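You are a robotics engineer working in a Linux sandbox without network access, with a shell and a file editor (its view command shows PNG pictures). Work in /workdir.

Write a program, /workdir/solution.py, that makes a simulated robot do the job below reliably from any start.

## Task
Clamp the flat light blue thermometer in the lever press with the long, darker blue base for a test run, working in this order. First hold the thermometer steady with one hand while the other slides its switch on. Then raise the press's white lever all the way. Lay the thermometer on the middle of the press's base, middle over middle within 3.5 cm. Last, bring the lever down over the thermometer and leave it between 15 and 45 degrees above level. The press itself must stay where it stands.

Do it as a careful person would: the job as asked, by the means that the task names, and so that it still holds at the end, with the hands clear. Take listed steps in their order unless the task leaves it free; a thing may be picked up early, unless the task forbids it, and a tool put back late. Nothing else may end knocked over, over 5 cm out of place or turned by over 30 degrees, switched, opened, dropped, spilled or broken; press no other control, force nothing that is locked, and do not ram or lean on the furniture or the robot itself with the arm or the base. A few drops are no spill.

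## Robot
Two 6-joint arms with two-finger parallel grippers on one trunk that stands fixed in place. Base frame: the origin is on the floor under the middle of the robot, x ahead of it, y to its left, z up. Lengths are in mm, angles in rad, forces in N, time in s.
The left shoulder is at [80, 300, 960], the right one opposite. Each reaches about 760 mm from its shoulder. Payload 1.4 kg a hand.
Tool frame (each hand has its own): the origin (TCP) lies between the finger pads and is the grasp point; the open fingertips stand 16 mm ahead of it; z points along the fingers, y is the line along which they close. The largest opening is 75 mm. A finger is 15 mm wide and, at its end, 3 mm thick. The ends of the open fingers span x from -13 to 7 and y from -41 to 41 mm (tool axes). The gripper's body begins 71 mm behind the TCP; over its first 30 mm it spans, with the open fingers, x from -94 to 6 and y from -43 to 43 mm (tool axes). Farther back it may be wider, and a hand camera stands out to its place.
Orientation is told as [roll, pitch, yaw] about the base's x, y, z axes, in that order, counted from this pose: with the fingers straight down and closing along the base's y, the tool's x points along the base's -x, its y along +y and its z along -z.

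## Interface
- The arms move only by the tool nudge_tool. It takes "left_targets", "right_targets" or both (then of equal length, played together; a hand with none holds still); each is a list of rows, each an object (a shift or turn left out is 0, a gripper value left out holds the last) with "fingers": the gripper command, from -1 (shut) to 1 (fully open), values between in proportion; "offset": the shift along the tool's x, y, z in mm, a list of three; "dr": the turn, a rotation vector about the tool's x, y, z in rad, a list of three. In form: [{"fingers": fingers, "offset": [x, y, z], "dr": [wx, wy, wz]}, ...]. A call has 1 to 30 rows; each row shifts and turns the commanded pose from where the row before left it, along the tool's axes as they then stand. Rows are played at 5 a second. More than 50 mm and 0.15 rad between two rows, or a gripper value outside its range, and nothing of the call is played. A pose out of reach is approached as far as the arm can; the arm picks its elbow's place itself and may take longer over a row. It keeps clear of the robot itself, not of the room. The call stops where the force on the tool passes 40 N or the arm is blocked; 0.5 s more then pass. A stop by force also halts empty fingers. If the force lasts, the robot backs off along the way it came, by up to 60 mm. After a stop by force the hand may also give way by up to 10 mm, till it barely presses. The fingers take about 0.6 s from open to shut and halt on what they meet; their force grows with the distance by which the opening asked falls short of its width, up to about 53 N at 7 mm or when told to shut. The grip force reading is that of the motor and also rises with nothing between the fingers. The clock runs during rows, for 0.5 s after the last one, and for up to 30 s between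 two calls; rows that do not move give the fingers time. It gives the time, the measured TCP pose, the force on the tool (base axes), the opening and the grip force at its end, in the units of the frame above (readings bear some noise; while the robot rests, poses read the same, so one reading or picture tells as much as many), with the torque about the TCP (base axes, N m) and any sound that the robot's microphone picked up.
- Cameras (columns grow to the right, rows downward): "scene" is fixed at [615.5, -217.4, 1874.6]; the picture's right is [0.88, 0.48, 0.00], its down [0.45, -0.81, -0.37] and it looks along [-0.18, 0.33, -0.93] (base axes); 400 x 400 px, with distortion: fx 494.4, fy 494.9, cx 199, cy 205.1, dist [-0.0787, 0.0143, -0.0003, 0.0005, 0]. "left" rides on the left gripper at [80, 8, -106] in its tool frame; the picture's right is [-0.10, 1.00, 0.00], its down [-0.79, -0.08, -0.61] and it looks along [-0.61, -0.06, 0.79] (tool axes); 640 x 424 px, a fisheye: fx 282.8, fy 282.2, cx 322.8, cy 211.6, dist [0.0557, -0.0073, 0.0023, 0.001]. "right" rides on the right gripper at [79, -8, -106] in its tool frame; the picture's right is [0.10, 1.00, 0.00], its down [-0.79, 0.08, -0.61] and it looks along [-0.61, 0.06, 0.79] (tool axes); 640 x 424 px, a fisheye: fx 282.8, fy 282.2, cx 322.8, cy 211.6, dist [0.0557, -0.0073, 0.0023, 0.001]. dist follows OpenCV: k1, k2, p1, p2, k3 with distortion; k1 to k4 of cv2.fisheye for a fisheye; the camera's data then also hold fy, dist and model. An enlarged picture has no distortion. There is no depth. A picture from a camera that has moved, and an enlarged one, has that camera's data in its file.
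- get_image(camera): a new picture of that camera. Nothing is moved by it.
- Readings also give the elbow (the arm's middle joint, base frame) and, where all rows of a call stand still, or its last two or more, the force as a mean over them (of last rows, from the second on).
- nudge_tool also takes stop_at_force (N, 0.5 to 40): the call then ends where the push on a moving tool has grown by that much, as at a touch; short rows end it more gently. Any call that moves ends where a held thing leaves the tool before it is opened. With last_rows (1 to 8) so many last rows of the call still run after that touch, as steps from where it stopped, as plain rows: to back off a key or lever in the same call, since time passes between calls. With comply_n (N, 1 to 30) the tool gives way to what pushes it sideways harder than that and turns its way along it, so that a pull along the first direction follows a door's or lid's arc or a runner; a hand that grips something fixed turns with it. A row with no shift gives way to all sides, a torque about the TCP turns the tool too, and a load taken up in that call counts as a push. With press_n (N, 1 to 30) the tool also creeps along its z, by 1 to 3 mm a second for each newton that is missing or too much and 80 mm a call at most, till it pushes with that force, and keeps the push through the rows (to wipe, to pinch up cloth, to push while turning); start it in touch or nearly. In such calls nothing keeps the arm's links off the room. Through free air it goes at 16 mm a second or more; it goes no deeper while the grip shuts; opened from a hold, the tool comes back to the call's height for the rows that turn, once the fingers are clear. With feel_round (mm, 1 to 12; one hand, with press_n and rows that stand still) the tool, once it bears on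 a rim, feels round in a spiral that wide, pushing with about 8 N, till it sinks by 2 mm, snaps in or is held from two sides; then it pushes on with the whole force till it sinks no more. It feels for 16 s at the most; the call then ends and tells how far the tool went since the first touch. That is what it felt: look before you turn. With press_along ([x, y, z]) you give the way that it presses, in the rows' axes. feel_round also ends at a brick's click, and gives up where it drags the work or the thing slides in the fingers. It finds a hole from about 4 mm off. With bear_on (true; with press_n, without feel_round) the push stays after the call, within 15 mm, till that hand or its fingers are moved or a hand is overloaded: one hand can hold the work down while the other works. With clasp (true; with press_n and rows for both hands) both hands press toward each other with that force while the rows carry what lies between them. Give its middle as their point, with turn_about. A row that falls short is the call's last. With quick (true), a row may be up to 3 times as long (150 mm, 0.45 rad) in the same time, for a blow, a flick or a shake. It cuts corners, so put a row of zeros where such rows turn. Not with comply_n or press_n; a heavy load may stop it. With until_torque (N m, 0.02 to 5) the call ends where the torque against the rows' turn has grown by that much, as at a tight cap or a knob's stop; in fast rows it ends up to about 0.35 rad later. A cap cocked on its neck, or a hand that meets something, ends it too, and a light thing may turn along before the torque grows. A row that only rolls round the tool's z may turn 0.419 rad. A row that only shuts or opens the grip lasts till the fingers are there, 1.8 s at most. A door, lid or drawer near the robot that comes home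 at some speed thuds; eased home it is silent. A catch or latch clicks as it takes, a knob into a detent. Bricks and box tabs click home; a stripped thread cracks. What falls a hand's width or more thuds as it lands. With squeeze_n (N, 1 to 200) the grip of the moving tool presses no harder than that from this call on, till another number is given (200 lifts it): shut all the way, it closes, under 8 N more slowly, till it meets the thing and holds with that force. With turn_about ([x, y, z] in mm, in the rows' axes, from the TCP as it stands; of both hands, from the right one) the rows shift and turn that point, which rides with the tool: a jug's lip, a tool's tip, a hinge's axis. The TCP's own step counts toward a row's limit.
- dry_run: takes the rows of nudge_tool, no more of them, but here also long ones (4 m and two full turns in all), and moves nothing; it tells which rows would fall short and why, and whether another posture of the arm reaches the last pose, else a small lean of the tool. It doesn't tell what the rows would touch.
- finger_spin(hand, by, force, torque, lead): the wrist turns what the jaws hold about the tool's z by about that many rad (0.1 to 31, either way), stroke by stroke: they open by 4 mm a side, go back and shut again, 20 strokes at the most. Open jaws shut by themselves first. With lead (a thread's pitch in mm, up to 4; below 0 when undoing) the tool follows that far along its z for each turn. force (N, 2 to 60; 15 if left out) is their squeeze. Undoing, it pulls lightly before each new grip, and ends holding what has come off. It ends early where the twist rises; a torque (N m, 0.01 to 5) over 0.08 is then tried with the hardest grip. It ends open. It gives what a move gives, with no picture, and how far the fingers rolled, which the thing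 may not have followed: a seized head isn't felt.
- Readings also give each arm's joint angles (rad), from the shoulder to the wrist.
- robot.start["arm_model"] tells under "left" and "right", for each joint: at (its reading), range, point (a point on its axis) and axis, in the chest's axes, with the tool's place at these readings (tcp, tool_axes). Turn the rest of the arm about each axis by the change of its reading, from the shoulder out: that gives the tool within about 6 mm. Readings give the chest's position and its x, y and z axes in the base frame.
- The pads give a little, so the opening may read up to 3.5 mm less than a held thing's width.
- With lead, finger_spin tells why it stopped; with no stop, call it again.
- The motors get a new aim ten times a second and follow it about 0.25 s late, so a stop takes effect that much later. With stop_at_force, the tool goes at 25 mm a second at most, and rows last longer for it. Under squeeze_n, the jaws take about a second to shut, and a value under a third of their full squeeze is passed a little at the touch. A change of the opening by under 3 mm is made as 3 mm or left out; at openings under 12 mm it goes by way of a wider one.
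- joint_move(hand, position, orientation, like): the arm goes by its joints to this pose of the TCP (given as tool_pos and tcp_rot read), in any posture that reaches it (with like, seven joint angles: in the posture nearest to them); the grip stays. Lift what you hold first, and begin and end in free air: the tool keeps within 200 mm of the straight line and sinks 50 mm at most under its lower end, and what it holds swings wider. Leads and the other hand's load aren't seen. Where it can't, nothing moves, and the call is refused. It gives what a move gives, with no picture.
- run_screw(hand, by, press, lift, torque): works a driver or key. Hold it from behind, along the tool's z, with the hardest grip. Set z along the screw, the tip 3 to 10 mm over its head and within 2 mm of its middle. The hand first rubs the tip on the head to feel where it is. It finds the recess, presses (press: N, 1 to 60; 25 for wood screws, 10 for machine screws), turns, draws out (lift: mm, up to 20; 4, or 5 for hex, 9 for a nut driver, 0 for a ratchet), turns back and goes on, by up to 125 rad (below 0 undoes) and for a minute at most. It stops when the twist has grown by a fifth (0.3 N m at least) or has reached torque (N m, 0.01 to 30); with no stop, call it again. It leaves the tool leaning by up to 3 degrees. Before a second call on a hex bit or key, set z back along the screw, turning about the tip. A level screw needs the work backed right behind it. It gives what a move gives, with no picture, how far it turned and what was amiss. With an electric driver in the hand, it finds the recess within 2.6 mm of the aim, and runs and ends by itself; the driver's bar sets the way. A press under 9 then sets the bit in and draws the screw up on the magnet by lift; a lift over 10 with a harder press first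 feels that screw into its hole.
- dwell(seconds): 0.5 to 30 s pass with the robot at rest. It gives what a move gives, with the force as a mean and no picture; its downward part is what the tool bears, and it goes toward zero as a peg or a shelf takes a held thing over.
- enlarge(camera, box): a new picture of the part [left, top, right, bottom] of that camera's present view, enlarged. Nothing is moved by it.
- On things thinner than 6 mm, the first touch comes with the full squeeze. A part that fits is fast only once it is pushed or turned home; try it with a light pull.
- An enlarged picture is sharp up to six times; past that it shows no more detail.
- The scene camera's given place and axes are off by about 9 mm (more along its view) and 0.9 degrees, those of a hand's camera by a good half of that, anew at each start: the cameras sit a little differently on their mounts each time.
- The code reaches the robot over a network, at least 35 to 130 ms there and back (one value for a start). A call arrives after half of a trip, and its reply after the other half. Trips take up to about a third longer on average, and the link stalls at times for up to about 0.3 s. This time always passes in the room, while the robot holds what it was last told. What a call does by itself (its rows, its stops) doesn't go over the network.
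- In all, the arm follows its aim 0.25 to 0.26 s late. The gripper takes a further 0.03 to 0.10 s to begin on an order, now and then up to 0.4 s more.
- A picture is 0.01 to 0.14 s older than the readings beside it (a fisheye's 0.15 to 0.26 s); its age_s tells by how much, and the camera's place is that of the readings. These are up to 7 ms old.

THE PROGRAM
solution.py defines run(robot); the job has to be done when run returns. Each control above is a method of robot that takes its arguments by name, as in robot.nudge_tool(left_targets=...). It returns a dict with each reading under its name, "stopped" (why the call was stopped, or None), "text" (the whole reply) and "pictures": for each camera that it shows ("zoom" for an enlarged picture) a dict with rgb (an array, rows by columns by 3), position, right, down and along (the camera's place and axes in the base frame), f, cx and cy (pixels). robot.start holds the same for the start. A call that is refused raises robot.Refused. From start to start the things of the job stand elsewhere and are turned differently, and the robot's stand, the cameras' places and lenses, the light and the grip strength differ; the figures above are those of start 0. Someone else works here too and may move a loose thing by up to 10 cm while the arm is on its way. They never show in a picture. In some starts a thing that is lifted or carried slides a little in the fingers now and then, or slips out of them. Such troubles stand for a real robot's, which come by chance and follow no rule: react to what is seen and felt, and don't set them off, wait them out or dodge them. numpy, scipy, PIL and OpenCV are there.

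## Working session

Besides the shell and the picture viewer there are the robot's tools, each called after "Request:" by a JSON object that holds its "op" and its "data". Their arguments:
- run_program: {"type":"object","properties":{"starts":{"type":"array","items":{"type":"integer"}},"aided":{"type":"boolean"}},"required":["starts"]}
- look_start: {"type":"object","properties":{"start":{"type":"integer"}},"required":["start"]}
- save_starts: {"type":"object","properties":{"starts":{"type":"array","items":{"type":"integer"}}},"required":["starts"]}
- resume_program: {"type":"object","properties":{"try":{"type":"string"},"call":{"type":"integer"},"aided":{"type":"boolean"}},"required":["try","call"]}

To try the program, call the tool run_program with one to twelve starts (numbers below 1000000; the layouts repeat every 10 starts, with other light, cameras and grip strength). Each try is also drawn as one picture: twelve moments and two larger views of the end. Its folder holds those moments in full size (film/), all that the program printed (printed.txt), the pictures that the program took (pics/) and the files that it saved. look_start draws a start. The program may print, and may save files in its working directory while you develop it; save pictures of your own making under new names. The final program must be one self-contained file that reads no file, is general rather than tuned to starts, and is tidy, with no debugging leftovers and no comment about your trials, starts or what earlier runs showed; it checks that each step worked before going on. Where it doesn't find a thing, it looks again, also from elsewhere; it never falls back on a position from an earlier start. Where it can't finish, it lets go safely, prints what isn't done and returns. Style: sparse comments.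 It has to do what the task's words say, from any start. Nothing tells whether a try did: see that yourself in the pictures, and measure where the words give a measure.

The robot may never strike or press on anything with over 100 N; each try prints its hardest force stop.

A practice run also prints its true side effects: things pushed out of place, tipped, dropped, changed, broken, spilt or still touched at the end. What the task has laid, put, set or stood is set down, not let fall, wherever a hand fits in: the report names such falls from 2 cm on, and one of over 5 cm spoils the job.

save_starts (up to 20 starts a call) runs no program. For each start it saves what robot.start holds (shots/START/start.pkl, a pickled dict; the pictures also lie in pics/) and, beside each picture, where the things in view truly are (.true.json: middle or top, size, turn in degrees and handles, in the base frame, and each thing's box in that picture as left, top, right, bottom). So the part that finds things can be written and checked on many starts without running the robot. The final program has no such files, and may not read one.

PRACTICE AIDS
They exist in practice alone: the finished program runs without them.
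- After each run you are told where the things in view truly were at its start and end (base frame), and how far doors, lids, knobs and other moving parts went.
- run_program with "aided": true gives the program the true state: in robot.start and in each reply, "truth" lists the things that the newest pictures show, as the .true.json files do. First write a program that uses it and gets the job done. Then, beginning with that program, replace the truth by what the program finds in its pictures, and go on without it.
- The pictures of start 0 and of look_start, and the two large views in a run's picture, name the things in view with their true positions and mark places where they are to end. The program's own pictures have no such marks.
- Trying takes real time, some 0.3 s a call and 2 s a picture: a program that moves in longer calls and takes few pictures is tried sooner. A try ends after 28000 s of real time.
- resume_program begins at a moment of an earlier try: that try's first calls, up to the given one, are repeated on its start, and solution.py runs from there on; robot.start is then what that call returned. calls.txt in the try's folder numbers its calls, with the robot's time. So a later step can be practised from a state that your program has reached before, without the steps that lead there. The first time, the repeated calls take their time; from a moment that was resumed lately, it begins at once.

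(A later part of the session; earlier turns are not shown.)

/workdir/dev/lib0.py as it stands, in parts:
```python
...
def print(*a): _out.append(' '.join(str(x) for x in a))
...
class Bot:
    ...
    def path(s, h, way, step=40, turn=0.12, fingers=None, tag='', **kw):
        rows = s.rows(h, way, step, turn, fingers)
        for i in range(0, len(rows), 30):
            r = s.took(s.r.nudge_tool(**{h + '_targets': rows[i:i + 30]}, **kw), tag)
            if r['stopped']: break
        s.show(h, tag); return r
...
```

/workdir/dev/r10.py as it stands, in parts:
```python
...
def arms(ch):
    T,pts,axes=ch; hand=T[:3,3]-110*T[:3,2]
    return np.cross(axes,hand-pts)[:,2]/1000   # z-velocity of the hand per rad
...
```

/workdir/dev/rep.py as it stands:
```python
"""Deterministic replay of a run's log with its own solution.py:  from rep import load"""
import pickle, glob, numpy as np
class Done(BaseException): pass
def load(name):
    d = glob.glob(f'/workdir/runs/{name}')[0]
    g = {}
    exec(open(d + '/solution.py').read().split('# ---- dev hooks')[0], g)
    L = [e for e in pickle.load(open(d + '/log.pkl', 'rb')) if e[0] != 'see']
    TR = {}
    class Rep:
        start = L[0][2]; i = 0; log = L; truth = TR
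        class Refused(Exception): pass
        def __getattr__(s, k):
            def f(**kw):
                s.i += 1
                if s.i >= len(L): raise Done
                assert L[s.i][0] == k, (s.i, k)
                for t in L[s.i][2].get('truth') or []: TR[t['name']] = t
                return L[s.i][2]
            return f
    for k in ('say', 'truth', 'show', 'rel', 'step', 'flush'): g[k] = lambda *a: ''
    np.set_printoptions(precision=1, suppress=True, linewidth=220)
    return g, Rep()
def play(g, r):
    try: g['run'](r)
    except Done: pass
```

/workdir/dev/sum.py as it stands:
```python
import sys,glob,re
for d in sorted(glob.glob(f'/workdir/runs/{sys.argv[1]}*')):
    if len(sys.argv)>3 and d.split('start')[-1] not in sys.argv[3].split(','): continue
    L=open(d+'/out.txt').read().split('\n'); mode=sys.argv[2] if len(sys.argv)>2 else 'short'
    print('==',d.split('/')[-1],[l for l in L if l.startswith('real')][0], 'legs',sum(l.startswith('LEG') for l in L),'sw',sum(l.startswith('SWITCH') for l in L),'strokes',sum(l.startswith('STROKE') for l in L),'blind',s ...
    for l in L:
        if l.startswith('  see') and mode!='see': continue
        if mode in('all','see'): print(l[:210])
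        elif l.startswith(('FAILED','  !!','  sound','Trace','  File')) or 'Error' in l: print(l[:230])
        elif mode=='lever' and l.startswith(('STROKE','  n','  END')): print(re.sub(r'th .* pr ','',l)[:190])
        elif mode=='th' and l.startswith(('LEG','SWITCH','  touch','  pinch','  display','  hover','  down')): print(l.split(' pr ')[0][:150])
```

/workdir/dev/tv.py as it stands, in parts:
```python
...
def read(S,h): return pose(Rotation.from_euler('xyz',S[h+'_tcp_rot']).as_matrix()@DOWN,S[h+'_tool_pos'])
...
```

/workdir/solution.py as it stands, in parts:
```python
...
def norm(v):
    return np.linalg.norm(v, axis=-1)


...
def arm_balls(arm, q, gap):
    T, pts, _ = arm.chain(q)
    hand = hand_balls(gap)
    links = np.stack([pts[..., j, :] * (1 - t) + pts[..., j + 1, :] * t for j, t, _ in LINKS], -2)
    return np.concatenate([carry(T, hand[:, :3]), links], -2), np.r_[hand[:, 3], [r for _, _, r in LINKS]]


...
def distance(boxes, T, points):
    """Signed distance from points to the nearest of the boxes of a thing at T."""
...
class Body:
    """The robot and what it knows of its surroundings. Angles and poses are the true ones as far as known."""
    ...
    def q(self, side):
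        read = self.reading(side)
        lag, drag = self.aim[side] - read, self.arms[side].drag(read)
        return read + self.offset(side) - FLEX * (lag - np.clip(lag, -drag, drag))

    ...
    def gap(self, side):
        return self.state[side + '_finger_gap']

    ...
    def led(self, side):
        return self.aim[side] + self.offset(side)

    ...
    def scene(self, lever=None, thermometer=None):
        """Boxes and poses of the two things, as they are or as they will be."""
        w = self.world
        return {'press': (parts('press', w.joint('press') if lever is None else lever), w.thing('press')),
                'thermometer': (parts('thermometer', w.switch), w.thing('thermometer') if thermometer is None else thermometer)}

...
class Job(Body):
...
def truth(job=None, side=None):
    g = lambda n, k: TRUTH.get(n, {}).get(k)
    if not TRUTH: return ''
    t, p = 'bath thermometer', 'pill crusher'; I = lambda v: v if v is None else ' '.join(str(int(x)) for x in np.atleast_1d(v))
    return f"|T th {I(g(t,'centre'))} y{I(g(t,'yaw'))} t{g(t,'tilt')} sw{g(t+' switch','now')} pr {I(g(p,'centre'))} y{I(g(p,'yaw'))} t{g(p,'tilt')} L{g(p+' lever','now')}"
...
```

Request:
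{"op": "run_program", "data": {"starts": [200,201,202,205,208], "aided": true}}

```text
start 200: the program ran to its end; ended at 536 s after 311 calls; force stops 0; side effects: pill press was pushed out of place; picture: runs/025_start200/film.png
truly, at the start (base frame, mm): bath thermometer middle [591.0, -47.0, 891.0], turned -90.0 degrees; bath thermometer switch middle [556.0, -41.0, 907.0], slid to 0.0 (shut 0.0, open 13.0); pill crusher lever middle [577.0, 121.0, 926.0], turned to -0.0 degrees (shut 0.0, open 80.0); pill crusher middle [572.0, 123.0, 910.0], turned -22.0 degrees; brush cup middle [548.0, -530.0, 928.0], turned 0.0 degrees; press-on nail holder middle [678.0, 280.0, 894.0], turned -90.0 degrees; heated hair brush switch middle [698.0, -271.0, 916.0], slid to -0.0 (shut 0.0, open 13.0); powder brush middle [520.0, -650.0, 888.0], turned 0.0 degrees; comb middle [683.0, -450.0, 883.0], turned -90.0 degrees; heat mat middle [698.0, -180.0, 881.0], turned -90.0 degrees; nail lamp start button middle [693.0, 415.0, 968.0], slid to -0.0 (shut 0.0, open 3.0); heated hair brush middle [698.0, -180.0, 901.0], turned -90.0 degrees; left vanity bench cupboard door middle [437.0, 380.0, 495.0], turned to 0.0 degrees (shut 0.0, open 94.0); press-on nail holder middle [733.0, 280.0, 894.0], turned -90.0 degrees; powder brush middle [520.0, -685.0, 888.0], turned 0.0 degrees
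truly, at the end (base frame, mm): bath thermometer middle [591.0, -47.0, 891.0], turned -90.0 degrees; bath thermometer switch middle [556.0, -41.0, 907.0], slid to 0.0 (shut 0.0, open 13.0); pill crusher lever middle [645.0, 102.0, 988.0], turned to 49.8 degrees (shut 0.0, open 80.0); pill crusher middle [616.0, 93.0, 910.0], turned 18.0 degrees; brush cup middle [548.0, -530.0, 928.0], turned 0.0 degrees; press-on nail holder middle [678.0, 280.0, 894.0], turned -90.0 degrees; nail lamp start button middle [693.0, 415.0, 968.0], slid to -0.0 (shut 0.0, open 3.0); heated hair brush switch middle [698.0, -271.0, 916.0], slid to -0.0 (shut 0.0, open 13.0); powder brush middle [520.0, -650.0, 888.0], turned 0.0 degrees; comb middle [683.0, -450.0, 883.0], turned -90.0 degrees
truly, parts that move: bath thermometer switch slides from 0 (shut) to 13 (open) mm: 0 at the start, 0 to 0 on the way, 0 at the end; pill crusher lever turns from 0 (shut) to 80 (open) degrees: -0 at the start, -0 to 49.9 on the way, 49.8 at the end; heated hair brush switch slides from 0 (shut) to 13 (open) mm: -0 at the start, -0 to -0 on the way, -0 at the end; nail lamp start button slides from 0 (shut) to 3 (open) mm: -0 at the start, -0 to -0 on the way, -0 at the end; left vanity bench cupboard door turns from 0 (shut) to 94 (open) degrees: 0 at the start, 0 to 0 on the way, 0 at the end; powder compact lid turns from 0 (shut) to 125 (open) degrees: -0 at the start, -0 to -0 on the way, -0 at the end; make-up mirror switch slides from 0 (shut) to 13 (open) mm: 0 at the start, 0 to 0 on the way, 0 at the end; make-up mirror head turns from 0 (shut) to 30 (open) degrees: 0 at the start, 0 to 0 on the way, 0 at the end
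Not done the press or the grip gave way

start 201: the program ran to its end; ended at 420 s after 237 calls; force stops 0; side effects: none; picture: runs/025_start201/film.png
truly, at the start (base frame, mm): bath thermometer middle [540.0, -86.0, 891.0], turned -90.0 degrees; bath thermometer switch middle [505.0, -80.0, 907.0], slid to 0.0 (shut 0.0, open 13.0); pill crusher lever middle [574.0, 188.0, 926.0], turned to -0.0 degrees (shut 0.0, open 80.0); pill crusher middle [572.0, 193.0, 910.0], turned -64.0 degrees; brush cup middle [548.0, -480.0, 928.0], turned 0.0 degrees; powder brush middle [520.0, -600.0, 888.0], turned 0.0 degrees; press-on nail holder middle [678.0, 330.0, 894.0], turned -90.0 degrees; powder brush middle [520.0, -635.0, 888.0], turned 0.0 degrees; comb middle [683.0, -400.0, 883.0], turned -90.0 degrees; heated hair brush switch middle [698.0, -221.0, 916.0], slid to -0.0 (shut 0.0, open 13.0); heat mat middle [698.0, -130.0, 881.0], turned -90.0 degrees; press-on nail holder middle [733.0, 330.0, 894.0], turned -90.0 degrees; nail lamp start button middle [693.0, 465.0, 968.0], slid to -0.0 (shut 0.0, open 3.0); left vanity bench cupboard door middle [437.0, 430.0, 495.0], turned to 0.0 degrees (shut 0.0, open 94.0); heated hair brush middle [698.0, -130.0, 901.0], turned -90.0 degrees
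truly, at the end (base frame, mm): bath thermometer middle [540.0, -86.0, 891.0], turned -90.0 degrees; bath thermometer switch middle [505.0, -80.0, 907.0], slid to 0.0 (shut 0.0, open 13.0); pill crusher lever middle [583.0, 167.0, 979.0], turned to 41.4 degrees (shut 0.0, open 80.0); pill crusher middle [573.0, 187.0, 910.0], turned -64.0 degrees; brush cup middle [548.0, -480.0, 928.0], turned 0.0 degrees; powder brush middle [520.0, -600.0, 888.0], turned 0.0 degrees; press-on nail holder middle [678.0, 330.0, 894.0], turned -90.0 degrees; heated hair brush switch middle [698.0, -221.0, 916.0], slid to -0.0 (shut 0.0, open 13.0); comb middle [683.0, -400.0, 883.0], turned -90.0 degrees; powder brush middle [520.0, -635.0, 888.0], turned 0.0 degrees; nail lamp start button middle [693.0, 465.0, 968.0], slid to -0.0 (shut 0.0, open 3.0); heat mat middle [698.0, -130.0, 881.0], turned -90.0 degrees; press-on nail holder middle [733.0, 330.0, 894.0], turned -90.0 degrees; heated hair brush middle [698.0, -130.0, 901.0], turned -90.0 degrees
truly, parts that move: bath thermometer switch slides from 0 (shut) to 13 (open) mm: 0 at the start, 0 to 0 on the way, 0 at the end; pill crusher lever turns from 0 (shut) to 80 (open) degrees: -0 at the start, -0 to 41.5 on the way, 41.4 at the end; heated hair brush switch slides from 0 (shut) to 13 (open) mm: -0 at the start, -0 to -0 on the way, -0 at the end; nail lamp start button slides from 0 (shut) to 3 (open) mm: -0 at the start, -0 to -0 on the way, -0 at the end; left vanity bench cupboard door turns from 0 (shut) to 94 (open) degrees: 0 at the start, 0 to 0 on the way, 0 at the end; powder compact lid turns from 0 (shut) to 125 (open) degrees: -0 at the start, -0 to -0 on the way, -0 at the end; make-up mirror switch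 slides from 0 (shut) to 13 (open) mm: 0 at the start, 0 to 0 on the way, 0 at the end; brush washer start button slides from 0 (shut) to 3 (open) mm: -0 at the start, -0 to -0 on the way, -0 at the end
Not done the lever did not give

start 202: the program ran to its end; ended at 398 s after 219 calls; force stops 0; side effects: pill press was pushed out of place; picture: runs/025_start202/film.png
truly, at the start (base frame, mm): bath thermometer middle [473.0, -78.0, 891.0], turned -90.0 degrees; bath thermometer switch middle [438.0, -72.0, 907.0], slid to 0.0 (shut 0.0, open 13.0); pill crusher lever middle [485.0, 167.0, 926.0], turned to -0.0 degrees (shut 0.0, open 80.0); pill crusher middle [489.0, 163.0, 910.0], turned 134.0 degrees; brush cup middle [498.0, -480.0, 928.0], turned 0.0 degrees; press-on nail holder middle [628.0, 330.0, 894.0], turned -90.0 degrees; powder brush middle [470.0, -600.0, 888.0], turned 0.0 degrees; comb middle [633.0, -400.0, 883.0], turned -90.0 degrees; heated hair brush switch middle [648.0, -221.0, 916.0], slid to -0.0 (shut 0.0, open 13.0); powder brush middle [470.0, -635.0, 888.0], turned 0.0 degrees; press-on nail holder middle [683.0, 330.0, 894.0], turned -90.0 degrees; nail lamp start button middle [643.0, 465.0, 968.0], slid to -0.0 (shut 0.0, open 3.0); heat mat middle [648.0, -130.0, 881.0], turned -90.0 degrees; heated hair brush middle [648.0, -130.0, 901.0], turned -90.0 degrees; left vanity bench cupboard door middle [387.0, 430.0, 495.0], turned to 0.0 degrees (shut 0.0, open 94.0); nail lamp middle [673.0, 510.0, 922.0], turned -90.0 degrees
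truly, at the end (base frame, mm): bath thermometer middle [473.0, -78.0, 891.0], turned -90.0 degrees; bath thermometer switch middle [438.0, -72.0, 907.0], slid to 0.0 (shut 0.0, open 13.0); pill crusher lever middle [535.0, 113.0, 975.0], turned to 37.9 degrees (shut 0.0, open 80.0); pill crusher middle [547.0, 97.0, 910.0], turned 128.0 degrees; brush cup middle [498.0, -480.0, 928.0], turned 0.0 degrees; press-on nail holder middle [628.0, 330.0, 894.0], turned -90.0 degrees; powder brush middle [470.0, -600.0, 888.0], turned 0.0 degrees; heated hair brush switch middle [650.0, -239.0, 916.0], slid to 0.0 (shut 0.0, open 13.0); comb middle [633.0, -400.0, 883.0], turned -90.0 degrees; nail lamp start button middle [643.0, 465.0, 968.0], slid to -0.0 (shut 0.0, open 3.0); powder brush middle [470.0, -635.0, 888.0], turned 0.0 degrees; press-on nail holder middle [683.0, 330.0, 894.0], turned -90.0 degrees; heat mat middle [655.0, -149.0, 881.0], turned -93.0 degrees; heated hair brush middle [655.0, -149.0, 901.0], turned -93.0 degrees; nail lamp middle [673.0, 510.0, 922.0], turned -90.0 degrees
truly, parts that move: bath thermometer switch slides from 0 (shut) to 13 (open) mm: 0 at the start, 0 to 0 on the way, 0 at the end; pill crusher lever turns from 0 (shut) to 80 (open) degrees: -0 at the start, -0 to 38.8 on the way, 37.9 at the end; heated hair brush switch slides from 0 (shut) to 13 (open) mm: -0 at the start, -0 to -0 on the way, 0 at the end; nail lamp start button slides from 0 (shut) to 3 (open) mm: -0 at the start, -0 to -0 on the way, -0 at the end; left vanity bench cupboard door turns from 0 (shut) to 94 (open) degrees: 0 at the start, 0 to 0 on the way, 0 at the end; powder compact lid turns from 0 (shut) to 125 (open) degrees: -0 at the start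, -0 to -0 on the way, -0 at the end; brush washer start button slides from 0 (shut) to 3 (open) mm: -0 at the start, -0 to -0 on the way, -0 at the end; felt bit turns from 0 (shut) to 360 (open) degrees: -0 at the start, -0 to -0 on the way, -0 at the end
Not done the right hand did not get to the press

start 205: the program ran to its end; ended at 383 s after 248 calls; force stops 1, the hardest at 40 N; side effects: pill press was pushed out of place; picture: runs/025_start205/film.png
truly, at the start (base frame, mm): bath thermometer middle [545.0, -128.0, 891.0], turned -90.0 degrees; bath thermometer switch middle [510.0, -122.0, 907.0], slid to 0.0 (shut 0.0, open 13.0); pill crusher lever middle [541.0, 144.0, 926.0], turned to -0.0 degrees (shut 0.0, open 80.0); pill crusher middle [542.0, 139.0, 910.0], turned 104.0 degrees; brush cup middle [498.0, -480.0, 928.0], turned 0.0 degrees; press-on nail holder middle [628.0, 330.0, 894.0], turned -90.0 degrees; powder brush middle [470.0, -600.0, 888.0], turned 0.0 degrees; comb middle [633.0, -400.0, 883.0], turned -90.0 degrees; heated hair brush switch middle [648.0, -221.0, 916.0], slid to -0.0 (shut 0.0, open 13.0); powder brush middle [470.0, -635.0, 888.0], turned 0.0 degrees; press-on nail holder middle [683.0, 330.0, 894.0], turned -90.0 degrees; nail lamp start button middle [643.0, 465.0, 968.0], slid to -0.0 (shut 0.0, open 3.0); heat mat middle [648.0, -130.0, 881.0], turned -90.0 degrees; heated hair brush middle [648.0, -130.0, 901.0], turned -90.0 degrees; nail lamp middle [673.0, 510.0, 922.0], turned -90.0 degrees; left vanity bench cupboard door middle [387.0, 430.0, 495.0], turned to 0.0 degrees (shut 0.0, open 94.0)
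truly, at the end (base frame, mm): bath thermometer middle [545.0, -128.0, 891.0], turned -90.0 degrees; bath thermometer switch middle [510.0, -122.0, 907.0], slid to 0.0 (shut 0.0, open 13.0); pill crusher lever middle [511.0, -39.0, 970.0], turned to 33.5 degrees (shut 0.0, open 80.0); pill crusher middle [527.0, -41.0, 910.0], turned 172.0 degrees; brush cup middle [498.0, -480.0, 928.0], turned 0.0 degrees; heated hair brush switch middle [648.0, -252.0, 916.0], slid to 0.0 (shut 0.0, open 13.0); powder brush middle [470.0, -600.0, 888.0], turned 0.0 degrees; comb middle [633.0, -400.0, 883.0], turned -90.0 degrees; press-on nail holder middle [628.0, 330.0, 894.0], turned -90.0 degrees; powder brush middle [470.0, -635.0, 888.0], turned 0.0 degrees; nail lamp start button middle [643.0, 465.0, 968.0], slid to -0.0 (shut 0.0, open 3.0); heat mat middle [660.0, -162.0, 881.0], turned -97.0 degrees; heated hair brush middle [660.0, -161.0, 901.0], turned -97.0 degrees; press-on nail holder middle [683.0, 330.0, 894.0], turned -90.0 degrees
truly, parts that move: bath thermometer switch slides from 0 (shut) to 13 (open) mm: 0 at the start, 0 to 0 on the way, 0 at the end; pill crusher lever turns from 0 (shut) to 80 (open) degrees: -0 at the start, -0 to 80 on the way, 33.5 at the end; heated hair brush switch slides from 0 (shut) to 13 (open) mm: -0 at the start, -0 to -0 on the way, 0 at the end; nail lamp start button slides from 0 (shut) to 3 (open) mm: -0 at the start, -0 to -0 on the way, -0 at the end; left vanity bench cupboard door turns from 0 (shut) to 94 (open) degrees: 0 at the start, 0 to 0 on the way, 0 at the end; powder compact lid turns from 0 (shut) to 125 (open) degrees: -0 at the start, -0 to -0 on the way, -0 at the end; make-up mirror switch slides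 from 0 (shut) to 13 (open) mm: 0 at the start, 0 to 0 on the way, 0 at the end; brush washer start button slides from 0 (shut) to 3 (open) mm: -0 at the start, -0 to -0 on the way, -0 at the end

start 208: the program ran to its end; ended at 290 s after 183 calls; force stops 0; side effects: none; picture: runs/025_start208/film.png
truly, at the start (base frame, mm): bath thermometer middle [628.0, -113.0, 891.0], turned -90.0 degrees; bath thermometer switch middle [593.0, -107.0, 907.0], slid to 0.0 (shut 0.0, open 13.0); pill crusher lever middle [614.0, 81.0, 926.0], turned to -0.0 degrees (shut 0.0, open 80.0); pill crusher middle [609.0, 78.0, 910.0], turned 35.0 degrees; brush cup middle [598.0, -530.0, 928.0], turned 0.0 degrees; press-on nail holder middle [728.0, 280.0, 894.0], turned -90.0 degrees; heated hair brush switch middle [748.0, -271.0, 916.0], slid to -0.0 (shut 0.0, open 13.0); comb middle [733.0, -450.0, 883.0], turned -90.0 degrees; heat mat middle [748.0, -180.0, 881.0], turned -90.0 degrees; nail lamp start button middle [743.0, 415.0, 968.0], slid to -0.0 (shut 0.0, open 3.0); heated hair brush middle [748.0, -180.0, 901.0], turned -90.0 degrees; powder brush middle [570.0, -650.0, 888.0], turned 0.0 degrees; press-on nail holder middle [783.0, 280.0, 894.0], turned -90.0 degrees; left vanity bench cupboard door middle [487.0, 380.0, 495.0], turned to 0.0 degrees (shut 0.0, open 94.0); powder brush middle [570.0, -685.0, 888.0], turned 0.0 degrees; nail lamp middle [773.0, 460.0, 922.0], turned -90.0 degrees
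truly, at the end (base frame, mm): bath thermometer middle [628.0, -113.0, 891.0], turned -90.0 degrees; bath thermometer switch middle [593.0, -107.0, 907.0], slid to 0.0 (shut 0.0, open 13.0); pill crusher lever middle [629.0, 86.0, 968.0], turned to 31.9 degrees (shut 0.0, open 80.0); pill crusher middle [616.0, 79.0, 910.0], turned 28.0 degrees; brush cup middle [598.0, -530.0, 928.0], turned 0.0 degrees; press-on nail holder middle [728.0, 280.0, 894.0], turned -90.0 degrees; heated hair brush switch middle [748.0, -271.0, 916.0], slid to -0.0 (shut 0.0, open 13.0); nail lamp start button middle [743.0, 415.0, 968.0], slid to -0.0 (shut 0.0, open 3.0); heat mat middle [748.0, -180.0, 881.0], turned -90.0 degrees; heated hair brush middle [748.0, -180.0, 901.0], turned -90.0 degrees; comb middle [733.0, -450.0, 883.0], turned -90.0 degrees; press-on nail holder middle [783.0, 280.0, 894.0], turned -90.0 degrees; powder brush middle [570.0, -650.0, 888.0], turned 0.0 degrees; nail lamp middle [773.0, 460.0, 922.0], turned -90.0 degrees; powder brush middle [570.0, -685.0, 888.0], turned 0.0 degrees; felt bit middle [848.0, -210.0, 893.0], turned to -0.0 degrees (shut 0.0, open 360.0)
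truly, parts that move: bath thermometer switch slides from 0 (shut) to 13 (open) mm: 0 at the start, 0 to 0 on the way, 0 at the end; pill crusher lever turns from 0 (shut) to 80 (open) degrees: -0 at the start, -0 to 80 on the way, 31.9 at the end; heated hair brush switch slides from 0 (shut) to 13 (open) mm: -0 at the start, -0 to -0 on the way, -0 at the end; nail lamp start button slides from 0 (shut) to 3 (open) mm: -0 at the start, -0 to -0 on the way, -0 at the end; left vanity bench cupboard door turns from 0 (shut) to 94 (open) degrees: 0 at the start, 0 to 0 on the way, 0 at the end; powder compact lid turns from 0 (shut) to 125 (open) degrees: -0 at the start, -0 to -0 on the way, -0 at the end; make-up mirror switch slides from 0 (shut) to 13 (open) mm: 0 at the start, 0 to 0 on the way, 0 at the end; felt bit turns from 0 (shut) to 360 (open) degrees: -0 at the start, -0 to -0 on the way, -0 at the end
```

```bash
cd /workdir; python dev/sum.py 025 lever
```

```text
== 025_start200 real 1395.27 cpu 116.94 legs 0 sw 0 strokes 7 blind 44 Not done the press or the grip gave way
STROKE 0.0 [20r p20 a4.6 s3 W20- sl25] [40l p15 a2.6 s9 W24+ sl0] [80l p17 a3.5 s14 W26+ sl0] gz [ 0.7 -0.5 -0.5] hz [-0.2  0.8 -0.6]
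  n16 0:1 0:3 -0:7 -1:11 -1:15 -1:19 2:21 12:19 20:17 most 28 astray [-3.  -2.4] drift [-1.   0.3  0.3] rot [-2.1  3.4  1. ] ft [22. 21.] tilt 1 dL 2
  END 19.83 |T 570 122 910 y-23 t0 L20.8
STROKE 19.83 [40l p14 a1.9 s19 W28- sl0] [80l p15 a3.3 s20 W28+ sl0] gz [-0.5  0.9 -0. ] hz [ 0.7 -0.4 -0.5]
  n4 19:12 19:14 20:14 20:14 most 14 astray [7.9 2.6] drift [-4.4 -2.3  0.6] rot [ 0.3  1.9 -1.2] ft [16. 31.] tilt 0 dL -1
FAILED the lever did not give |T th 591 -47 891 y-90 t0 sw0.0 pr 605 66 910 y6 t0 L-0.0
STROKE 0.0 [40r p16 a6.6 s4 W20- sl25] [60l p17 a6.3 s12 W22+ sl0] [80r p14 a4.1 s65 W18+ sl0] gz [ 0.5 -0.8 -0.2] hz [ 0.4  0.6 -0.7]
  n5 -0:12 -0:14 2:16 5:15 8:15 most 20 astray [-2.8 -5.4] drift [0.9 3.7 7.2] rot [-1.2  3.1 -0.4] ft [22. 21.] tilt 10 dL 1
FAILED the press or the grip gave way |T th 591 -47 891 y-90 t0 sw0.0 pr 605 68 910 y6 t0 L8.1
STROKE 8.0 [49l p15 a7.1 s17 W22+ sl0] [80r p12 a5.3 s41 W16+ sl25] gz [ 0.  1. -0.] hz [ 0.2 -0.6 -0.8]
  n5 6:10 6:12 7:14 7:16 7:18 most 18 astray [ 5.8 -4.1] drift [ 0.5  0.7 -0.4] rot [-0.3  3.1 -1.3] ft [21. 22.] tilt 0 dL 2
FAILED the lever did not give |T th 591 -47 891 y-90 t0 sw0.0 pr 605 67 910 y6 t0 L9.1
STROKE 7.8 [39r p16 a7.6 s5 W18- sl25] [59l p15 a8.5 s19 W26+ sl0] [80r p12 a3.8 s66 W16+ sl25] gz [ 0.5 -0.9 -0. ] hz [ 0.4  0.6 -0.7]
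  n14 7:12 7:14 9:18 10:18 16:18 22:19 25:19 33:19 38:19 most 20 astray [2.9 2.3] drift [-4.7  2.8  1.9] rot [-1.3  3.3  1.4] ft [26. 21.] tilt 1 dL 3
  END 38.65 |T 603 79 910 y4 t0 L40.9
STROKE 38.65 [59l p15 a6.8 s22 W22+ sl0] [80r p12 a3.6 s61 W16+ sl0] gz [0.  1.  0.3] hz [ 0.2 -0.6 -0.8]
  n4 39:14 39:16 39:18 39:19 most 19 astray [ 9.1 -4. ] drift [1.  0.4 0.5] rot [-0.9  2.7 -0.6] ft [20. 25.] tilt 0 dL 2
FAILED the lever did not give |T th 591 -47 891 y-90 t0 sw0.0 pr 603 78 910 y4 t0 L40.9
STROKE 40.34 [80r p12 a6.5 s3 W16+ sl0] gz [ 0.3 -0.8  0.5] hz [ 0.3  0.5 -0.8]
  n7 40:14 40:16 40:18 41:20 43:20 47:20 52:19 most 19 astray [ 7.4 14.8] drift [ 1.2 -3.6  1.5] rot [-1.2  1.9  2.9] ft [24. 20.] tilt 4 dL -2
FAILED the press or the grip gave way |T th 591 -47 891 y-90 t0 sw0.0 pr 616 93 910 y18 t0 L49.8
== 025_start201 real 1160.78 cpu 79.74 legs 0 sw 0 strokes 7 blind 5 Not done the lever did not give
STROKE 0.15 [30r p14 a4.2 s3 W14- sl25] [80l p12 a2.3 s17 W32- sl0] gz [ 0.7  0.2 -0.7] hz [-0.4  0.7 -0.6]
  n16 0:1 0:3 -0:7 -0:11 0:15 6:15 14:13 22:12 30:12 most 24 astray [-1.8 -3.2] drift [-1.3  0.8  0.8] rot [-1.7  2.8  0.6] ft [21. 15.] tilt 2 dL 1
  END 28.82 |T 573 193 910 y-64 t0 L29.4
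STROKE 28.82 [39r p14 a2.6 s31 W16- sl25] [80l p12 a2.1 s16 W32- sl0] gz [ 1.  0. -0.] hz [ 0.   0.9 -0.5]
FAILED the grip missed the lever |T th 540 -86 891 y-90 t0 sw0.0 pr 575 189 910 y-61 t0 L28.9
STROKE 28.21 [80l p12 a3.9 s14 W32- sl0] gz [ 0.  1. -0.] hz [ 0.8  0.  -0.6]
  n5 28:7 28:9 28:11 28:13 27:14 most 14 astray [ 5.7 -0.6] drift [-0.6  1.2  0.1] rot [-1.7  1.4 -0.8] ft [25. 33.] tilt 0 dL 1
FAILED the lever did not give |T th 540 -86 891 y-90 t0 sw0.0 pr 575 189 910 y-61 t0 L28.4
STROKE 27.86 [38r p12 a3.6 s26 W14- sl25] [80l p12 a2.7 s24 W32- sl0] gz [1.  0.1 0.2] hz [-0.4  0.7 -0.6]
  n7 28:9 28:11 28:13 28:15 30:17 34:16 40:14 most 24 astray [ 1.2 -2.8] drift [-3.2 -1.2 -0.3] rot [-1.2 -2.8 -0.8] ft [25. 15.] tilt 0 dL 1
  END 40.54 |T 573 188 910 y-64 t0 L41.0
STROKE 40.54 [80l p12 a3.7 s21 W32- sl0] gz [-0.3  0.9  0.2] hz [ 0.7  0.  -0.7]
  n4 40:9 40:11 40:13 40:14 most 14 astray [6.3 1.2] drift [-0.2 -0.4  0.6] rot [-1.2  2.8 -0.8] ft [21. 33.] tilt 0 dL 1
FAILED the lever did not give |T th 540 -86 891 y-90 t0 sw0.0 pr 573 188 910 y-64 t0 L41.0
STROKE 40.78 [80l p12 a4.0 s49 W32- sl0] gz [ 0.  1. -0.] hz [ 0.7  0.  -0.7]
  n4 41:10 40:12 40:14 40:15 most 15 astray [6.6 0.8] drift [-0.6  0.3  0.4] rot [-1.5  1.6 -0.7] ft [26. 34.] tilt 0 dL 1
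FAILED the lever did not give |T th 540 -86 891 y-90 t0 sw0.0 pr 573 188 910 y-64 t0 L40.9
STROKE 40.64 [80l p12 a3.9 s25 W32- sl0] gz [ 0.  1. -0.] hz [ 0.7  0.  -0.7]
  n4 40:10 40:12 40:14 40:15 most 15 astray [5.6 0.6] drift [-1.2  0.1  0.3] rot [-1.3  1.5 -0.7] ft [26. 32.] tilt 0 dL 1
FAILED the lever did not give |T th 540 -86 891 y-90 t0 sw0.0 pr 573 187 910 y-64 t0 L41.4
== 025_start202 real 1061.12 cpu 121.57 legs 0 sw 0 strokes 7 blind 3 Not done the right hand did not get to the press
STROKE 0.0 [20r p18 a3.5 s11 W18- sl25] [80r p14 a2.8 s6 W20+ sl0] gz [-0.5  0.2 -0.8] hz [-0.4 -0.7 -0.6]
  n15 0:1 0:3 -0:7 -0:11 1:13 1:14 5:18 15:14 19:14 most 22 astray [ 4.5 -2.6] drift [ 0.5 -0.4  0.1] rot [-1.2 -2.6  0.7] ft [22. 20.] tilt 0 dL -1
  END 19.15 |T 491 161 910 y133 t0 L18.1
STROKE 19.15 [39l p15 a1.5 s13 W28+ sl25] [80r p14 a2.2 s16 W20+ sl0] gz [ 0.  -0.7 -0.7] hz [-0.5  0.3 -0.8]
  n5 18:9 18:11 18:13 18:15 18:16 most 16 astray [2.8 1.3] drift [ 0.2  0.1 -0.1] rot [1.1 1.4 0.3] ft [23. 28.] tilt 0 dL 1
FAILED the lever did not give |T th 473 -78 891 y-90 t0 sw0.0 pr 491 162 910 y133 t0 L18.8
STROKE 20.31 [40r p16 a3.4 s6 W20- sl25] [80r p14 a2.8 s22 W20+ sl0] gz [-0.5  0.2 -0.8] hz [ 0.4 -0.7 -0.6]
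  n8 19:10 19:12 19:14 19:16 24:18 31:16 37:14 40:13 most 20 astray [-5.8 -3.8] drift [-6.  -0.4 -0.4] rot [-1.5 -2.2  0.9] ft [19. 21.] tilt 0 dL -2
  END 40.44 |T 495 160 910 y132 t0 L38.6
STROKE 40.44 [80r p14 a2.7 s12 W20+ sl0] gz [-0.3 -0.2 -0.9] hz [-0.3 -0.5 -0.8]
FAILED the right hand did not get to the press |T th 473 -78 891 y-90 t0 sw0.0 pr 495 160 910 y132 t0 L38.6
STROKE 40.53 [80r p14 a2.8 s18 W20+ sl0] gz [-0.3  0.  -1. ] hz [-0.3 -0.5 -0.8]
FAILED the left hand did not get to the press |T th 473 -78 891 y-90 t0 sw0.0 pr 523 128 910 y130 t0 L38.2
STROKE 37.77 [80r p14 a4.6 s13 W20+ sl0] gz [-0.3  0.  -1. ] hz [-0.3 -0.5 -0.8]
FAILED the left hand did not get to the press |T th 473 -78 891 y-90 t0 sw0.0 pr 547 97 910 y128 t0 L37.9
STROKE 37.74 [80r p14 a3.8 s13 W18+ sl0] gz [-0.3 -0.5 -0.8] hz [-0.2 -0.6 -0.8]
FAILED the right hand did not get to the press |T th 473 -78 891 y-90 t0 sw0.0 pr 547 97 910 y128 t0 L37.9
== 025_start205 real 1004.61 cpu 72.64 legs 0 sw 0 strokes 6 blind 17 
STROKE 0.15 [40r p16 a2.4 s2 W22- sl25] [80r p14 a2.2 s8 W18+ sl0] gz [-0.5 -0.2 -0.8] hz [-0.2 -0.8 -0.5]
  !! 29 ['stopped in row 12 (right hand): the force on the tool passed its limit at 40 N (the readings are from after the stop); the commanded pose is now the measured one']
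  n18 0:1 -1:5 -0:9 5:11 12:9 18:9 25:10 32:10 39:11 most 17 astray [ 10.7 -11.1] drift [4.7 3.4 2.4] rot [-1.   2.1  2.5] ft [20. 25.] tilt 2 dL 8
  END 47.07 |T 547 127 910 y105 t0 L47.3
STROKE 47.07 [80r p14 a2.3 s17 W20+ sl0] gz [-0.3 -0.5 -0.8] hz [-0.2 -0.6 -0.8]
FAILED the left hand did not get to the press |T th 545 -128 891 y-90 t0 sw0.0 pr 562 95 910 y111 t0 L46.8
STROKE 47.13 [80r p14 a3.0 s19 W18+ sl0] gz [-0.5 -0.4 -0.8] hz [-0.  -0.6 -0.8]
  n15 48:5 49:6 51:6 57:7 64:7 67:7 74:7 79:7 79:9 most 15 astray [ 3.3 -2.6] drift [ 0.5  0.9 -0.9] rot [-0.8  1.  -0.5] ft [15. 20.] tilt 0 dL 1
  END 79.76 |T 560 97 910 y112 t0 L80.0
STROKE 79.76 [32r p14 a1.8 s5 W16+ sl10] gz [-0.3 -0.2 -0.9] hz [-0.  -0.6 -0.8]
  !! 177 ['left hand out of reach, approached as far as the arm can: row 1 (row 1: the arm would meet the other arm; short by 4.0 mm and 0.017 rad)']
  n14 80:2 79:4 78:8 76:8 69:7 63:7 63:8 63:12 63:16 most 28 astray [-4.1  2.5] drift [ 1.8 -2.5  2.7] rot [ 0.7 -1.7  0.7] ft [20. 21.] tilt 0 dL -2
  !! 178 ['right hand out of reach, approached as far as the arm can: row 1 (row 1: the arm would meet the other arm; short by 18.0 mm and 0.052 rad)']
  !! 180 ['left hand out of reach, approached as far as the arm can: row 3 (row 3: the arm would meet the other arm; short by 9.0 mm and 0.0 rad)']
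  !! 181 ['left hand out of reach, approached as far as the arm can: row 1 (row 1: the arm would meet the other arm; short by 16.0 mm and 0.07 rad)']
  !! 182 ['left hand out of reach, approached as far as the arm can: row 7 (row 7: the arm would meet the other arm; short by 11.0 mm and 0.052 rad)']
  !! 183 ['right hand out of reach, approached as far as the arm can: row 1 (row 1: the arm would meet the other arm; short by 15.0 mm and 0.035 rad)']
  !! 184 ['right hand out of reach, approached as far as the arm can: row 1 (row 1: the arm would meet the other arm; short by 11.0 mm and 0.0 rad)']
FAILED the left hand was held up on its way |T th 545 -128 891 y-90 t0 sw0.0 pr 535 138 910 y119 t0 L60.8
  !! 187 ['right hand out of reach, approached as far as the arm can: row 16 (row 16: joint 4 at its end (1 is at the shoulder); short by 9.0 mm and 0.017 rad)']
STROKE 61.42 [32l p26 a2.9 s37 W22+ sl10] gz [ 0. -1. -0.] hz [-0.2  0.6 -0.8]
FAILED the left hand did not get to the press |T th 545 -128 891 y-90 t0 sw0.0 pr 528 -41 910 y172 t0 L60.6
STROKE 61.21 [32l p25 a3.5 s38 W22+ sl10] gz [-0.3 -1.  -0. ] hz [-0.2  0.6 -0.8]
  n8 58:11 52:9 48:7 43:6 40:5 37:5 34:6 33:6 most 26 astray [-1.6  1.9] drift [-0.5 -0.7 -0.2] rot [ 0.9  0.4 -0.7] ft [14. 24.] tilt 0 dL 1
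  END 33.44 |T 527 -41 910 y172 t0 L33.5
== 025_start208 real 821.29 cpu 47.03 legs 0 sw 0 strokes 4 blind 2 
STROKE 0.01 [40r p18 a3.4 s4 W22- sl25] [80r p16 a2.2 s31 W20+ sl0] gz [-0.3 -0.8 -0.5] hz [ 0.6  0.6 -0.5]
  n19 0:1 0:5 0:9 1:13 8:14 16:14 23:14 29:14 40:13 most 20 astray [1.2 2.3] drift [2.1 0.8 1.6] rot [-1.2 -1.6 -1. ] ft [24. 23.] tilt 2 dL -1
  END 39.48 |T 612 76 910 y28 t0 L38.9
STROKE 39.48 [80r p16 a2.4 s25 W20+ sl0] gz [-0.3 -1.  -0. ] hz [ 0.4  0.4 -0.8]
  n20 40:8 41:10 43:12 51:13 58:12 64:13 73:14 80:14 82:14 most 20 astray [2.3 3.1] drift [ 1.3 -0.5 -1.2] rot [ 0.8 -1.4  0.2] ft [24. 24.] tilt 0 dL -2
  END 80.0 |T 617 77 910 y28 t0 L79.9
STROKE 80.0 [42r p15 a1.9 s18 W24+ sl33] [32r p22 a1.8 s37 W26- sl33] gz [-0.3 -1.  -0. ] hz [ 0.4  0.4 -0.8]
  n17 79:9 78:11 76:12 73:13 69:14 63:14 57:15 49:14 42:13 most 16 astray [-1.6  4.2] drift [ 1.4 -2.9  1.1] rot [-1.4  2.  -0.5] ft [19. 26.] tilt 0 dL 2
  END 43.11 |T 615 80 910 y29 t0 L42.6
STROKE 43.11 [32r p22 a1.7 s32 W26- sl33] gz [ 0.  -1.  -0.3] hz [ 0.4  0.7 -0.5]
  n8 43:8 43:10 43:12 42:14 40:14 38:14 35:14 33:15 most 21 astray [ 1.8 -1.3] drift [ 1.6 -1.8  0.4] rot [-1.1 -0.6  0.6] ft [17. 26.] tilt 0 dL -0
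  END 32.33 |T 616 79 910 y28 t0 L31.9
```

```bash
cd /workdir; cat > dev/r11.py <<'E'
"""calls in which the press truly moved:  r11.py RUN"""
import sys,pickle,glob,traceback
sys.path.insert(0,'/workdir/dev')
from rep import *
n=sys.argv[1]; g,r=load(n); Job=g['Job']; snd=Job.send; REC=[]
def tr(): 
    t=r.truth.get('pill crusher'); return np.r_[t['centre'][:2],t['yaw'],t['tilt'],r.truth['pill crusher lever']['now']]
def send(s,ways,*a,**k):
    t0=tr(); q0={sd:s.q(sd) for sd in g['SIDES']}; i0=r.i; ok=snd(s,ways,*a,**k); t1=tr()
    REC.append(dict(i=r.i,i0=i0,stack=[f.name for f in traceback.extract_stack()[:-1] if f.filename=='<string>'][2:],ways={sd:np.array(w) for sd,w in ways.items()},q0=q0,q1={sd:s.q(sd) for sd in g['SIDES']},led={sd:s.led(sd) for sd in g['SIDES']},gap={sd:s.gap(sd) for sd in g['SIDES']},t0=t0,t1=t1,x=s.world.x.copy(),ok=ok,ft={sd:s.state[sd+'_ft_force'] for sd in g['SIDES']}))
    return ok
Job.send=send
src=open(glob.glob('/workdir/runs/'+n)[0]+'/solution.py').read()
play(g,r); pickle.dump((REC,r.start),open(f'/tmp/rec_{n}.pkl','wb'))
E
cat > dev/r12.py <<'E'
import sys,pickle,glob
exec(''.join(open(f).read() for f in sorted(glob.glob('/workdir/src/[a-f]_*.py'))))
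np.set_printoptions(precision=0,suppress=True,linewidth=220)
def rec(n):
    REC,start=pickle.load(open(f'/tmp/rec_{n}.pkl','rb')); b=Body(type('F',(),{'start':start})); return REC,b
def nearest(b,e,side,q):
    b.world.x=e['x']; c,r=arm_balls(b.arms[side],q,e['gap'][side]); boxes,T=b.scene()['press']
    d=np.array([distance([bx],T,c)-r for bx in boxes]); j,i=np.unravel_index(d.argmin(),d.shape)
    return f"{d.min():.0f}(ball{i},box{j})"
if __name__=='__main__':
  for n in sys.argv[1:]:
    REC,b=rec(n); print('==',n)
    for e in REC:
        d=e['t1']-e['t0']
        if (norm(d[:2])>4 or abs(d[2])>3 or abs(d[4])>4 and 'lead_lever' not in e['stack']):
            print(e['i'],'>'.join(e['stack']),[s[0] for s in e['ways']],'d',d,' '.join(s[0]+':'+nearest(b,e,s,e['q0'][s])+'>'+nearest(b,e,s,e['q1'][s]) for s in e['ways']))
E
export OMP_NUM_THREADS=1; for s in 200 202 205 208 201; do echo 025_start$s; done | xargs -P2 -n1 python dev/r11.py; python dev/r12.py 025_start200 025_start202 025_start205 025_start208 025_start201
```

```text
Traceback (most recent call last):
  File "/workdir/dev/r11.py", line 14, in <module>
    play(g,r); pickle.dump((REC,r.start),open(f'/tmp/rec_{n}.pkl','wb'))
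    ~~~~^^^^^
  File "/workdir/dev/rep.py", line 25, in play
    try: g['run'](r)
         ~~~~~~~~^^^
  File "<string>", line 1449, in run
  File "<string>", line 1144, in survey
  File "/workdir/dev/r11.py", line 9, in send
    t0=tr(); q0={sd:s.q(sd) for sd in g['SIDES']}; i0=r.i; ok=snd(s,ways,*a,**k); t1=tr()
  File "/workdir/dev/r11.py", line 7, in tr
    t=r.truth.get('pill crusher'); return np.r_[t['centre'][:2],t['yaw'],t['tilt'],r.truth['pill crusher lever']['now']]
                                                ~^^^^^^^^^^
TypeError: 'NoneType' object is not subscriptable
Traceback (most recent call last):
  File "/workdir/dev/r11.py", line 14, in <module>
    play(g,r); pickle.dump((REC,r.start),open(f'/tmp/rec_{n}.pkl','wb'))
    ~~~~^^^^^
  File "/workdir/dev/rep.py", line 25, in play
    try: g['run'](r)
         ~~~~~~~~^^^
  File "<string>", line 1449, in run
  File "<string>", line 1144, in survey
  File "/workdir/dev/r11.py", line 9, in send
    t0=tr(); q0={sd:s.q(sd) for sd in g['SIDES']}; i0=r.i; ok=snd(s,ways,*a,**k); t1=tr()
  File "/workdir/dev/r11.py", line 7, in tr
    t=r.truth.get('pill crusher'); return np.r_[t['centre'][:2],t['yaw'],t['tilt'],r.truth['pill crusher lever']['now']]
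                                                ~^^^^^^^^^^
TypeError: 'NoneType' object is not subscriptable
Traceback (most recent call last):
  File "/workdir/dev/r11.py", line 14, in <module>
    play(g,r); pickle.dump((REC,r.start),open(f'/tmp/rec_{n}.pkl','wb'))
    ~~~~^^^^^
  File "/workdir/dev/rep.py", line 25, in play
    try: g['run'](r)
         ~~~~~~~~^^^
  File "<string>", line 1449, in run
  File "<string>", line 1144, in survey
  File "/workdir/dev/r11.py", line 9, in send
    t0=tr(); q0={sd:s.q(sd) for sd in g['SIDES']}; i0=r.i; ok=snd(s,ways,*a,**k); t1=tr()
  File "/workdir/dev/r11.py", line 7, in tr
    t=r.truth.get('pill crusher'); return np.r_[t['centre'][:2],t['yaw'],t['tilt'],r.truth['pill crusher lever']['now']]
                                                ~^^^^^^^^^^
TypeError: 'NoneType' object is not subscriptable
Traceback (most recent call last):
  File "/workdir/dev/r11.py", line 14, in <module>
    play(g,r); pickle.dump((REC,r.start),open(f'/tmp/rec_{n}.pkl','wb'))
    ~~~~^^^^^
  File "/workdir/dev/rep.py", line 25, in play
    try: g['run'](r)
         ~~~~~~~~^^^
  File "<string>", line 1449, in run
  File "<string>", line 1144, in survey
  File "/workdir/dev/r11.py", line 9, in send
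    t0=tr(); q0={sd:s.q(sd) for sd in g['SIDES']}; i0=r.i; ok=snd(s,ways,*a,**k); t1=tr()
  File "/workdir/dev/r11.py", line 7, in tr
    t=r.truth.get('pill crusher'); return np.r_[t['centre'][:2],t['yaw'],t['tilt'],r.truth['pill crusher lever']['now']]
                                                ~^^^^^^^^^^
TypeError: 'NoneType' object is not subscriptable
Traceback (most recent call last):
  File "/workdir/dev/r11.py", line 14, in <module>
    play(g,r); pickle.dump((REC,r.start),open(f'/tmp/rec_{n}.pkl','wb'))
    ~~~~^^^^^
  File "/workdir/dev/rep.py", line 25, in play
    try: g['run'](r)
         ~~~~~~~~^^^
  File "<string>", line 1449, in run
  File "<string>", line 1144, in survey
  File "/workdir/dev/r11.py", line 9, in send
    t0=tr(); q0={sd:s.q(sd) for sd in g['SIDES']}; i0=r.i; ok=snd(s,ways,*a,**k); t1=tr()
  File "/workdir/dev/r11.py", line 7, in tr
    t=r.truth.get('pill crusher'); return np.r_[t['centre'][:2],t['yaw'],t['tilt'],r.truth['pill crusher lever']['now']]
                                                ~^^^^^^^^^^
TypeError: 'NoneType' object is not subscriptable
Traceback (most recent call last):
  File "/workdir/dev/r12.py", line 12, in <module>
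    REC,b=rec(n); print('==',n)
          ~~~^^^
  File "/workdir/dev/r12.py", line 5, in rec
    REC,start=pickle.load(open(f'/tmp/rec_{n}.pkl','rb')); b=Body(type('F',(),{'start':start})); return REC,b
                          ~~~~^^^^^^^^^^^^^^^^^^^^^^^^^^
FileNotFoundError: [Errno 2] No such file or directory: '/tmp/rec_025_start200.pkl'
```

```bash
cd /workdir; sed -i "s/    TR = {}/    TR = {t['name']: t for t in L[0][2].get('truth') or []}/" dev/rep.py; export OMP_NUM_THREADS=1; for s in 200 202 205 208 201; do echo 025_start$s; done | xargs -P2 -n1 python dev/r11.py 2>&1 | tail -5; python dev/r12.py 025_start200 025_start202 025_start205 025_start208 025_start201 2>&1 | cut -c1-170 | tail -70
```

```text
Not done the right hand did not get to the press
Not done the press or the grip gave way
Not done the lever did not give
== 025_start200
69 <lambda>>stroke>approach>travel>follow ['r'] d [ 2.  4.  0.  8. -0.] r:470(ball18,box3)>15(ball0,box3)
71 <lambda>>stroke>approach>line>follow ['r'] d [ 4. 10.  0. 15.  0.] r:15(ball0,box3)>1(ball6,box3)
72 <lambda>>stroke>approach>settle ['r'] d [ -7. -15.   0. -23.  -3.] r:1(ball6,box3)>-4(ball25,box3)
84 <lambda>>stroke>park>travel>follow ['r'] d [ 36. -55.  29.   0. -19.] r:13(ball19,box3)>465(ball18,box3)
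292 <lambda>>stroke>lead_lever ['r', 'l'] d [ 0.  7.  5. -1.  0.] r:9(ball21,box0)>8(ball21,box0) l:-9(ball19,box3)>-10(ball24,box3)
== 025_start202
121 <lambda>>stroke>lead_lever ['r', 'l'] d [ 3. -3.  1.  0.  4.] r:1(ball20,box0)>2(ball19,box0) l:-2(ball23,box3)>-2(ball0,box3)
159 <lambda>>stroke>approach>travel>follow ['l'] d [ 11. -10.   0.   0.  -0.] l:136(ball21,box1)>50(ball19,box3)
161 <lambda>>stroke>approach>travel>follow ['l'] d [ 16. -18.  -1.   0.   0.] l:50(ball19,box3)>34(ball19,box3)
163 <lambda>>stroke>approach>line>follow ['l'] d [ 13. -15.  -1.   0.   0.] l:34(ball19,box3)>21(ball19,box3)
164 <lambda>>stroke>approach>settle ['l'] d [ 4. -5.  0.  0.  0.] l:21(ball19,box3)>12(ball19,box3)
171 <lambda>>stroke>let_go>line>follow ['l'] d [-16.  16.   0.   0.   0.] l:12(ball19,box3)>42(ball19,box3)
187 <lambda>>stroke>approach>travel>follow ['l'] d [ 15. -16.   0.   0.  -0.] l:168(ball21,box1)>51(ball19,box3)
189 <lambda>>stroke>approach>travel>follow ['l'] d [  9. -12.  -1.   0.   0.] l:51(ball19,box3)>41(ball19,box3)
191 <lambda>>stroke>approach>line>follow ['l'] d [  8. -10.   1.   0.   0.] l:42(ball19,box3)>33(ball19,box3)
192 <lambda>>stroke>approach>settle ['l'] d [ 5. -6.  0.  0. -0.] l:33(ball19,box3)>26(ball19,box3)
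199 <lambda>>stroke>let_go>line>follow ['l'] d [-12.  13.  -1.   0.  -0.] l:29(ball19,box3)>58(ball19,box3)
== 025_start205
30 <lambda>>stroke>approach>travel>follow ['l'] d [  7. -10.   0.   0.   0.] l:156(ball0,box1)>34(ball19,box3)
88 <lambda>>stroke>approach>travel>follow ['l'] d [ 12. -15.   1.   0.  -0.] l:208(ball21,box1)>47(ball19,box3)
90 <lambda>>stroke>approach>travel>follow ['l'] d [  8. -11.   3.   0.   0.] l:47(ball19,box3)>27(ball19,box3)
92 <lambda>>stroke>approach>line>follow ['l'] d [  9. -17.   4.   0.   0.] l:27(ball19,box3)>10(ball19,box3)
93 <lambda>>stroke>approach>settle ['l'] d [ 2. -5.  0.  0. -0.] l:10(ball19,box3)>1(ball19,box3)
100 <lambda>>stroke>let_go>line>follow ['l'] d [-16.  16.  -2.   0.   0.] l:4(ball19,box3)>34(ball19,box3)
182 <lambda>>stroke>park>travel>follow ['l'] d [-28.  38.   6.   0.   0.] l:-1(ball25,box3)>43(ball21,box3)
185 locate>park>travel>follow ['l'] d [-6.  6.  0.  0.  0.] l:43(ball21,box3)>245(ball37,box3)
187 locate>park>travel>follow ['r'] d [  -3. -170.   48.    0.   -0.] r:-6(ball21,box0)>285(ball46,box3)
200 <lambda>>stroke>hold_down>approach>line>follow ['l'] d [  1. -10.   3.   0.   0.] l:13(ball22,box4)>1(ball25,box4)
201 <lambda>>stroke>hold_down>approach>settle ['l'] d [ 1. -5.  2.  0.  0.] l:1(ball25,box4)>-2(ball25,box4)
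== 025_start208
== 025_start201
68 <lambda>>stroke>approach>travel>follow ['l'] d [ 20. -17.   0.   0.  -0.] l:185(ball37,box3)>39(ball1,box3)
73 <lambda>>stroke>fingers ['l'] d [-5.  2.  2.  0. -0.] l:-9(ball1,box3)>-11(ball6,box3)
76 <lambda>>stroke>park>travel>follow ['l'] d [-13.  10.   1.   0.  -0.] l:11(ball19,box3)>184(ball37,box3)
```

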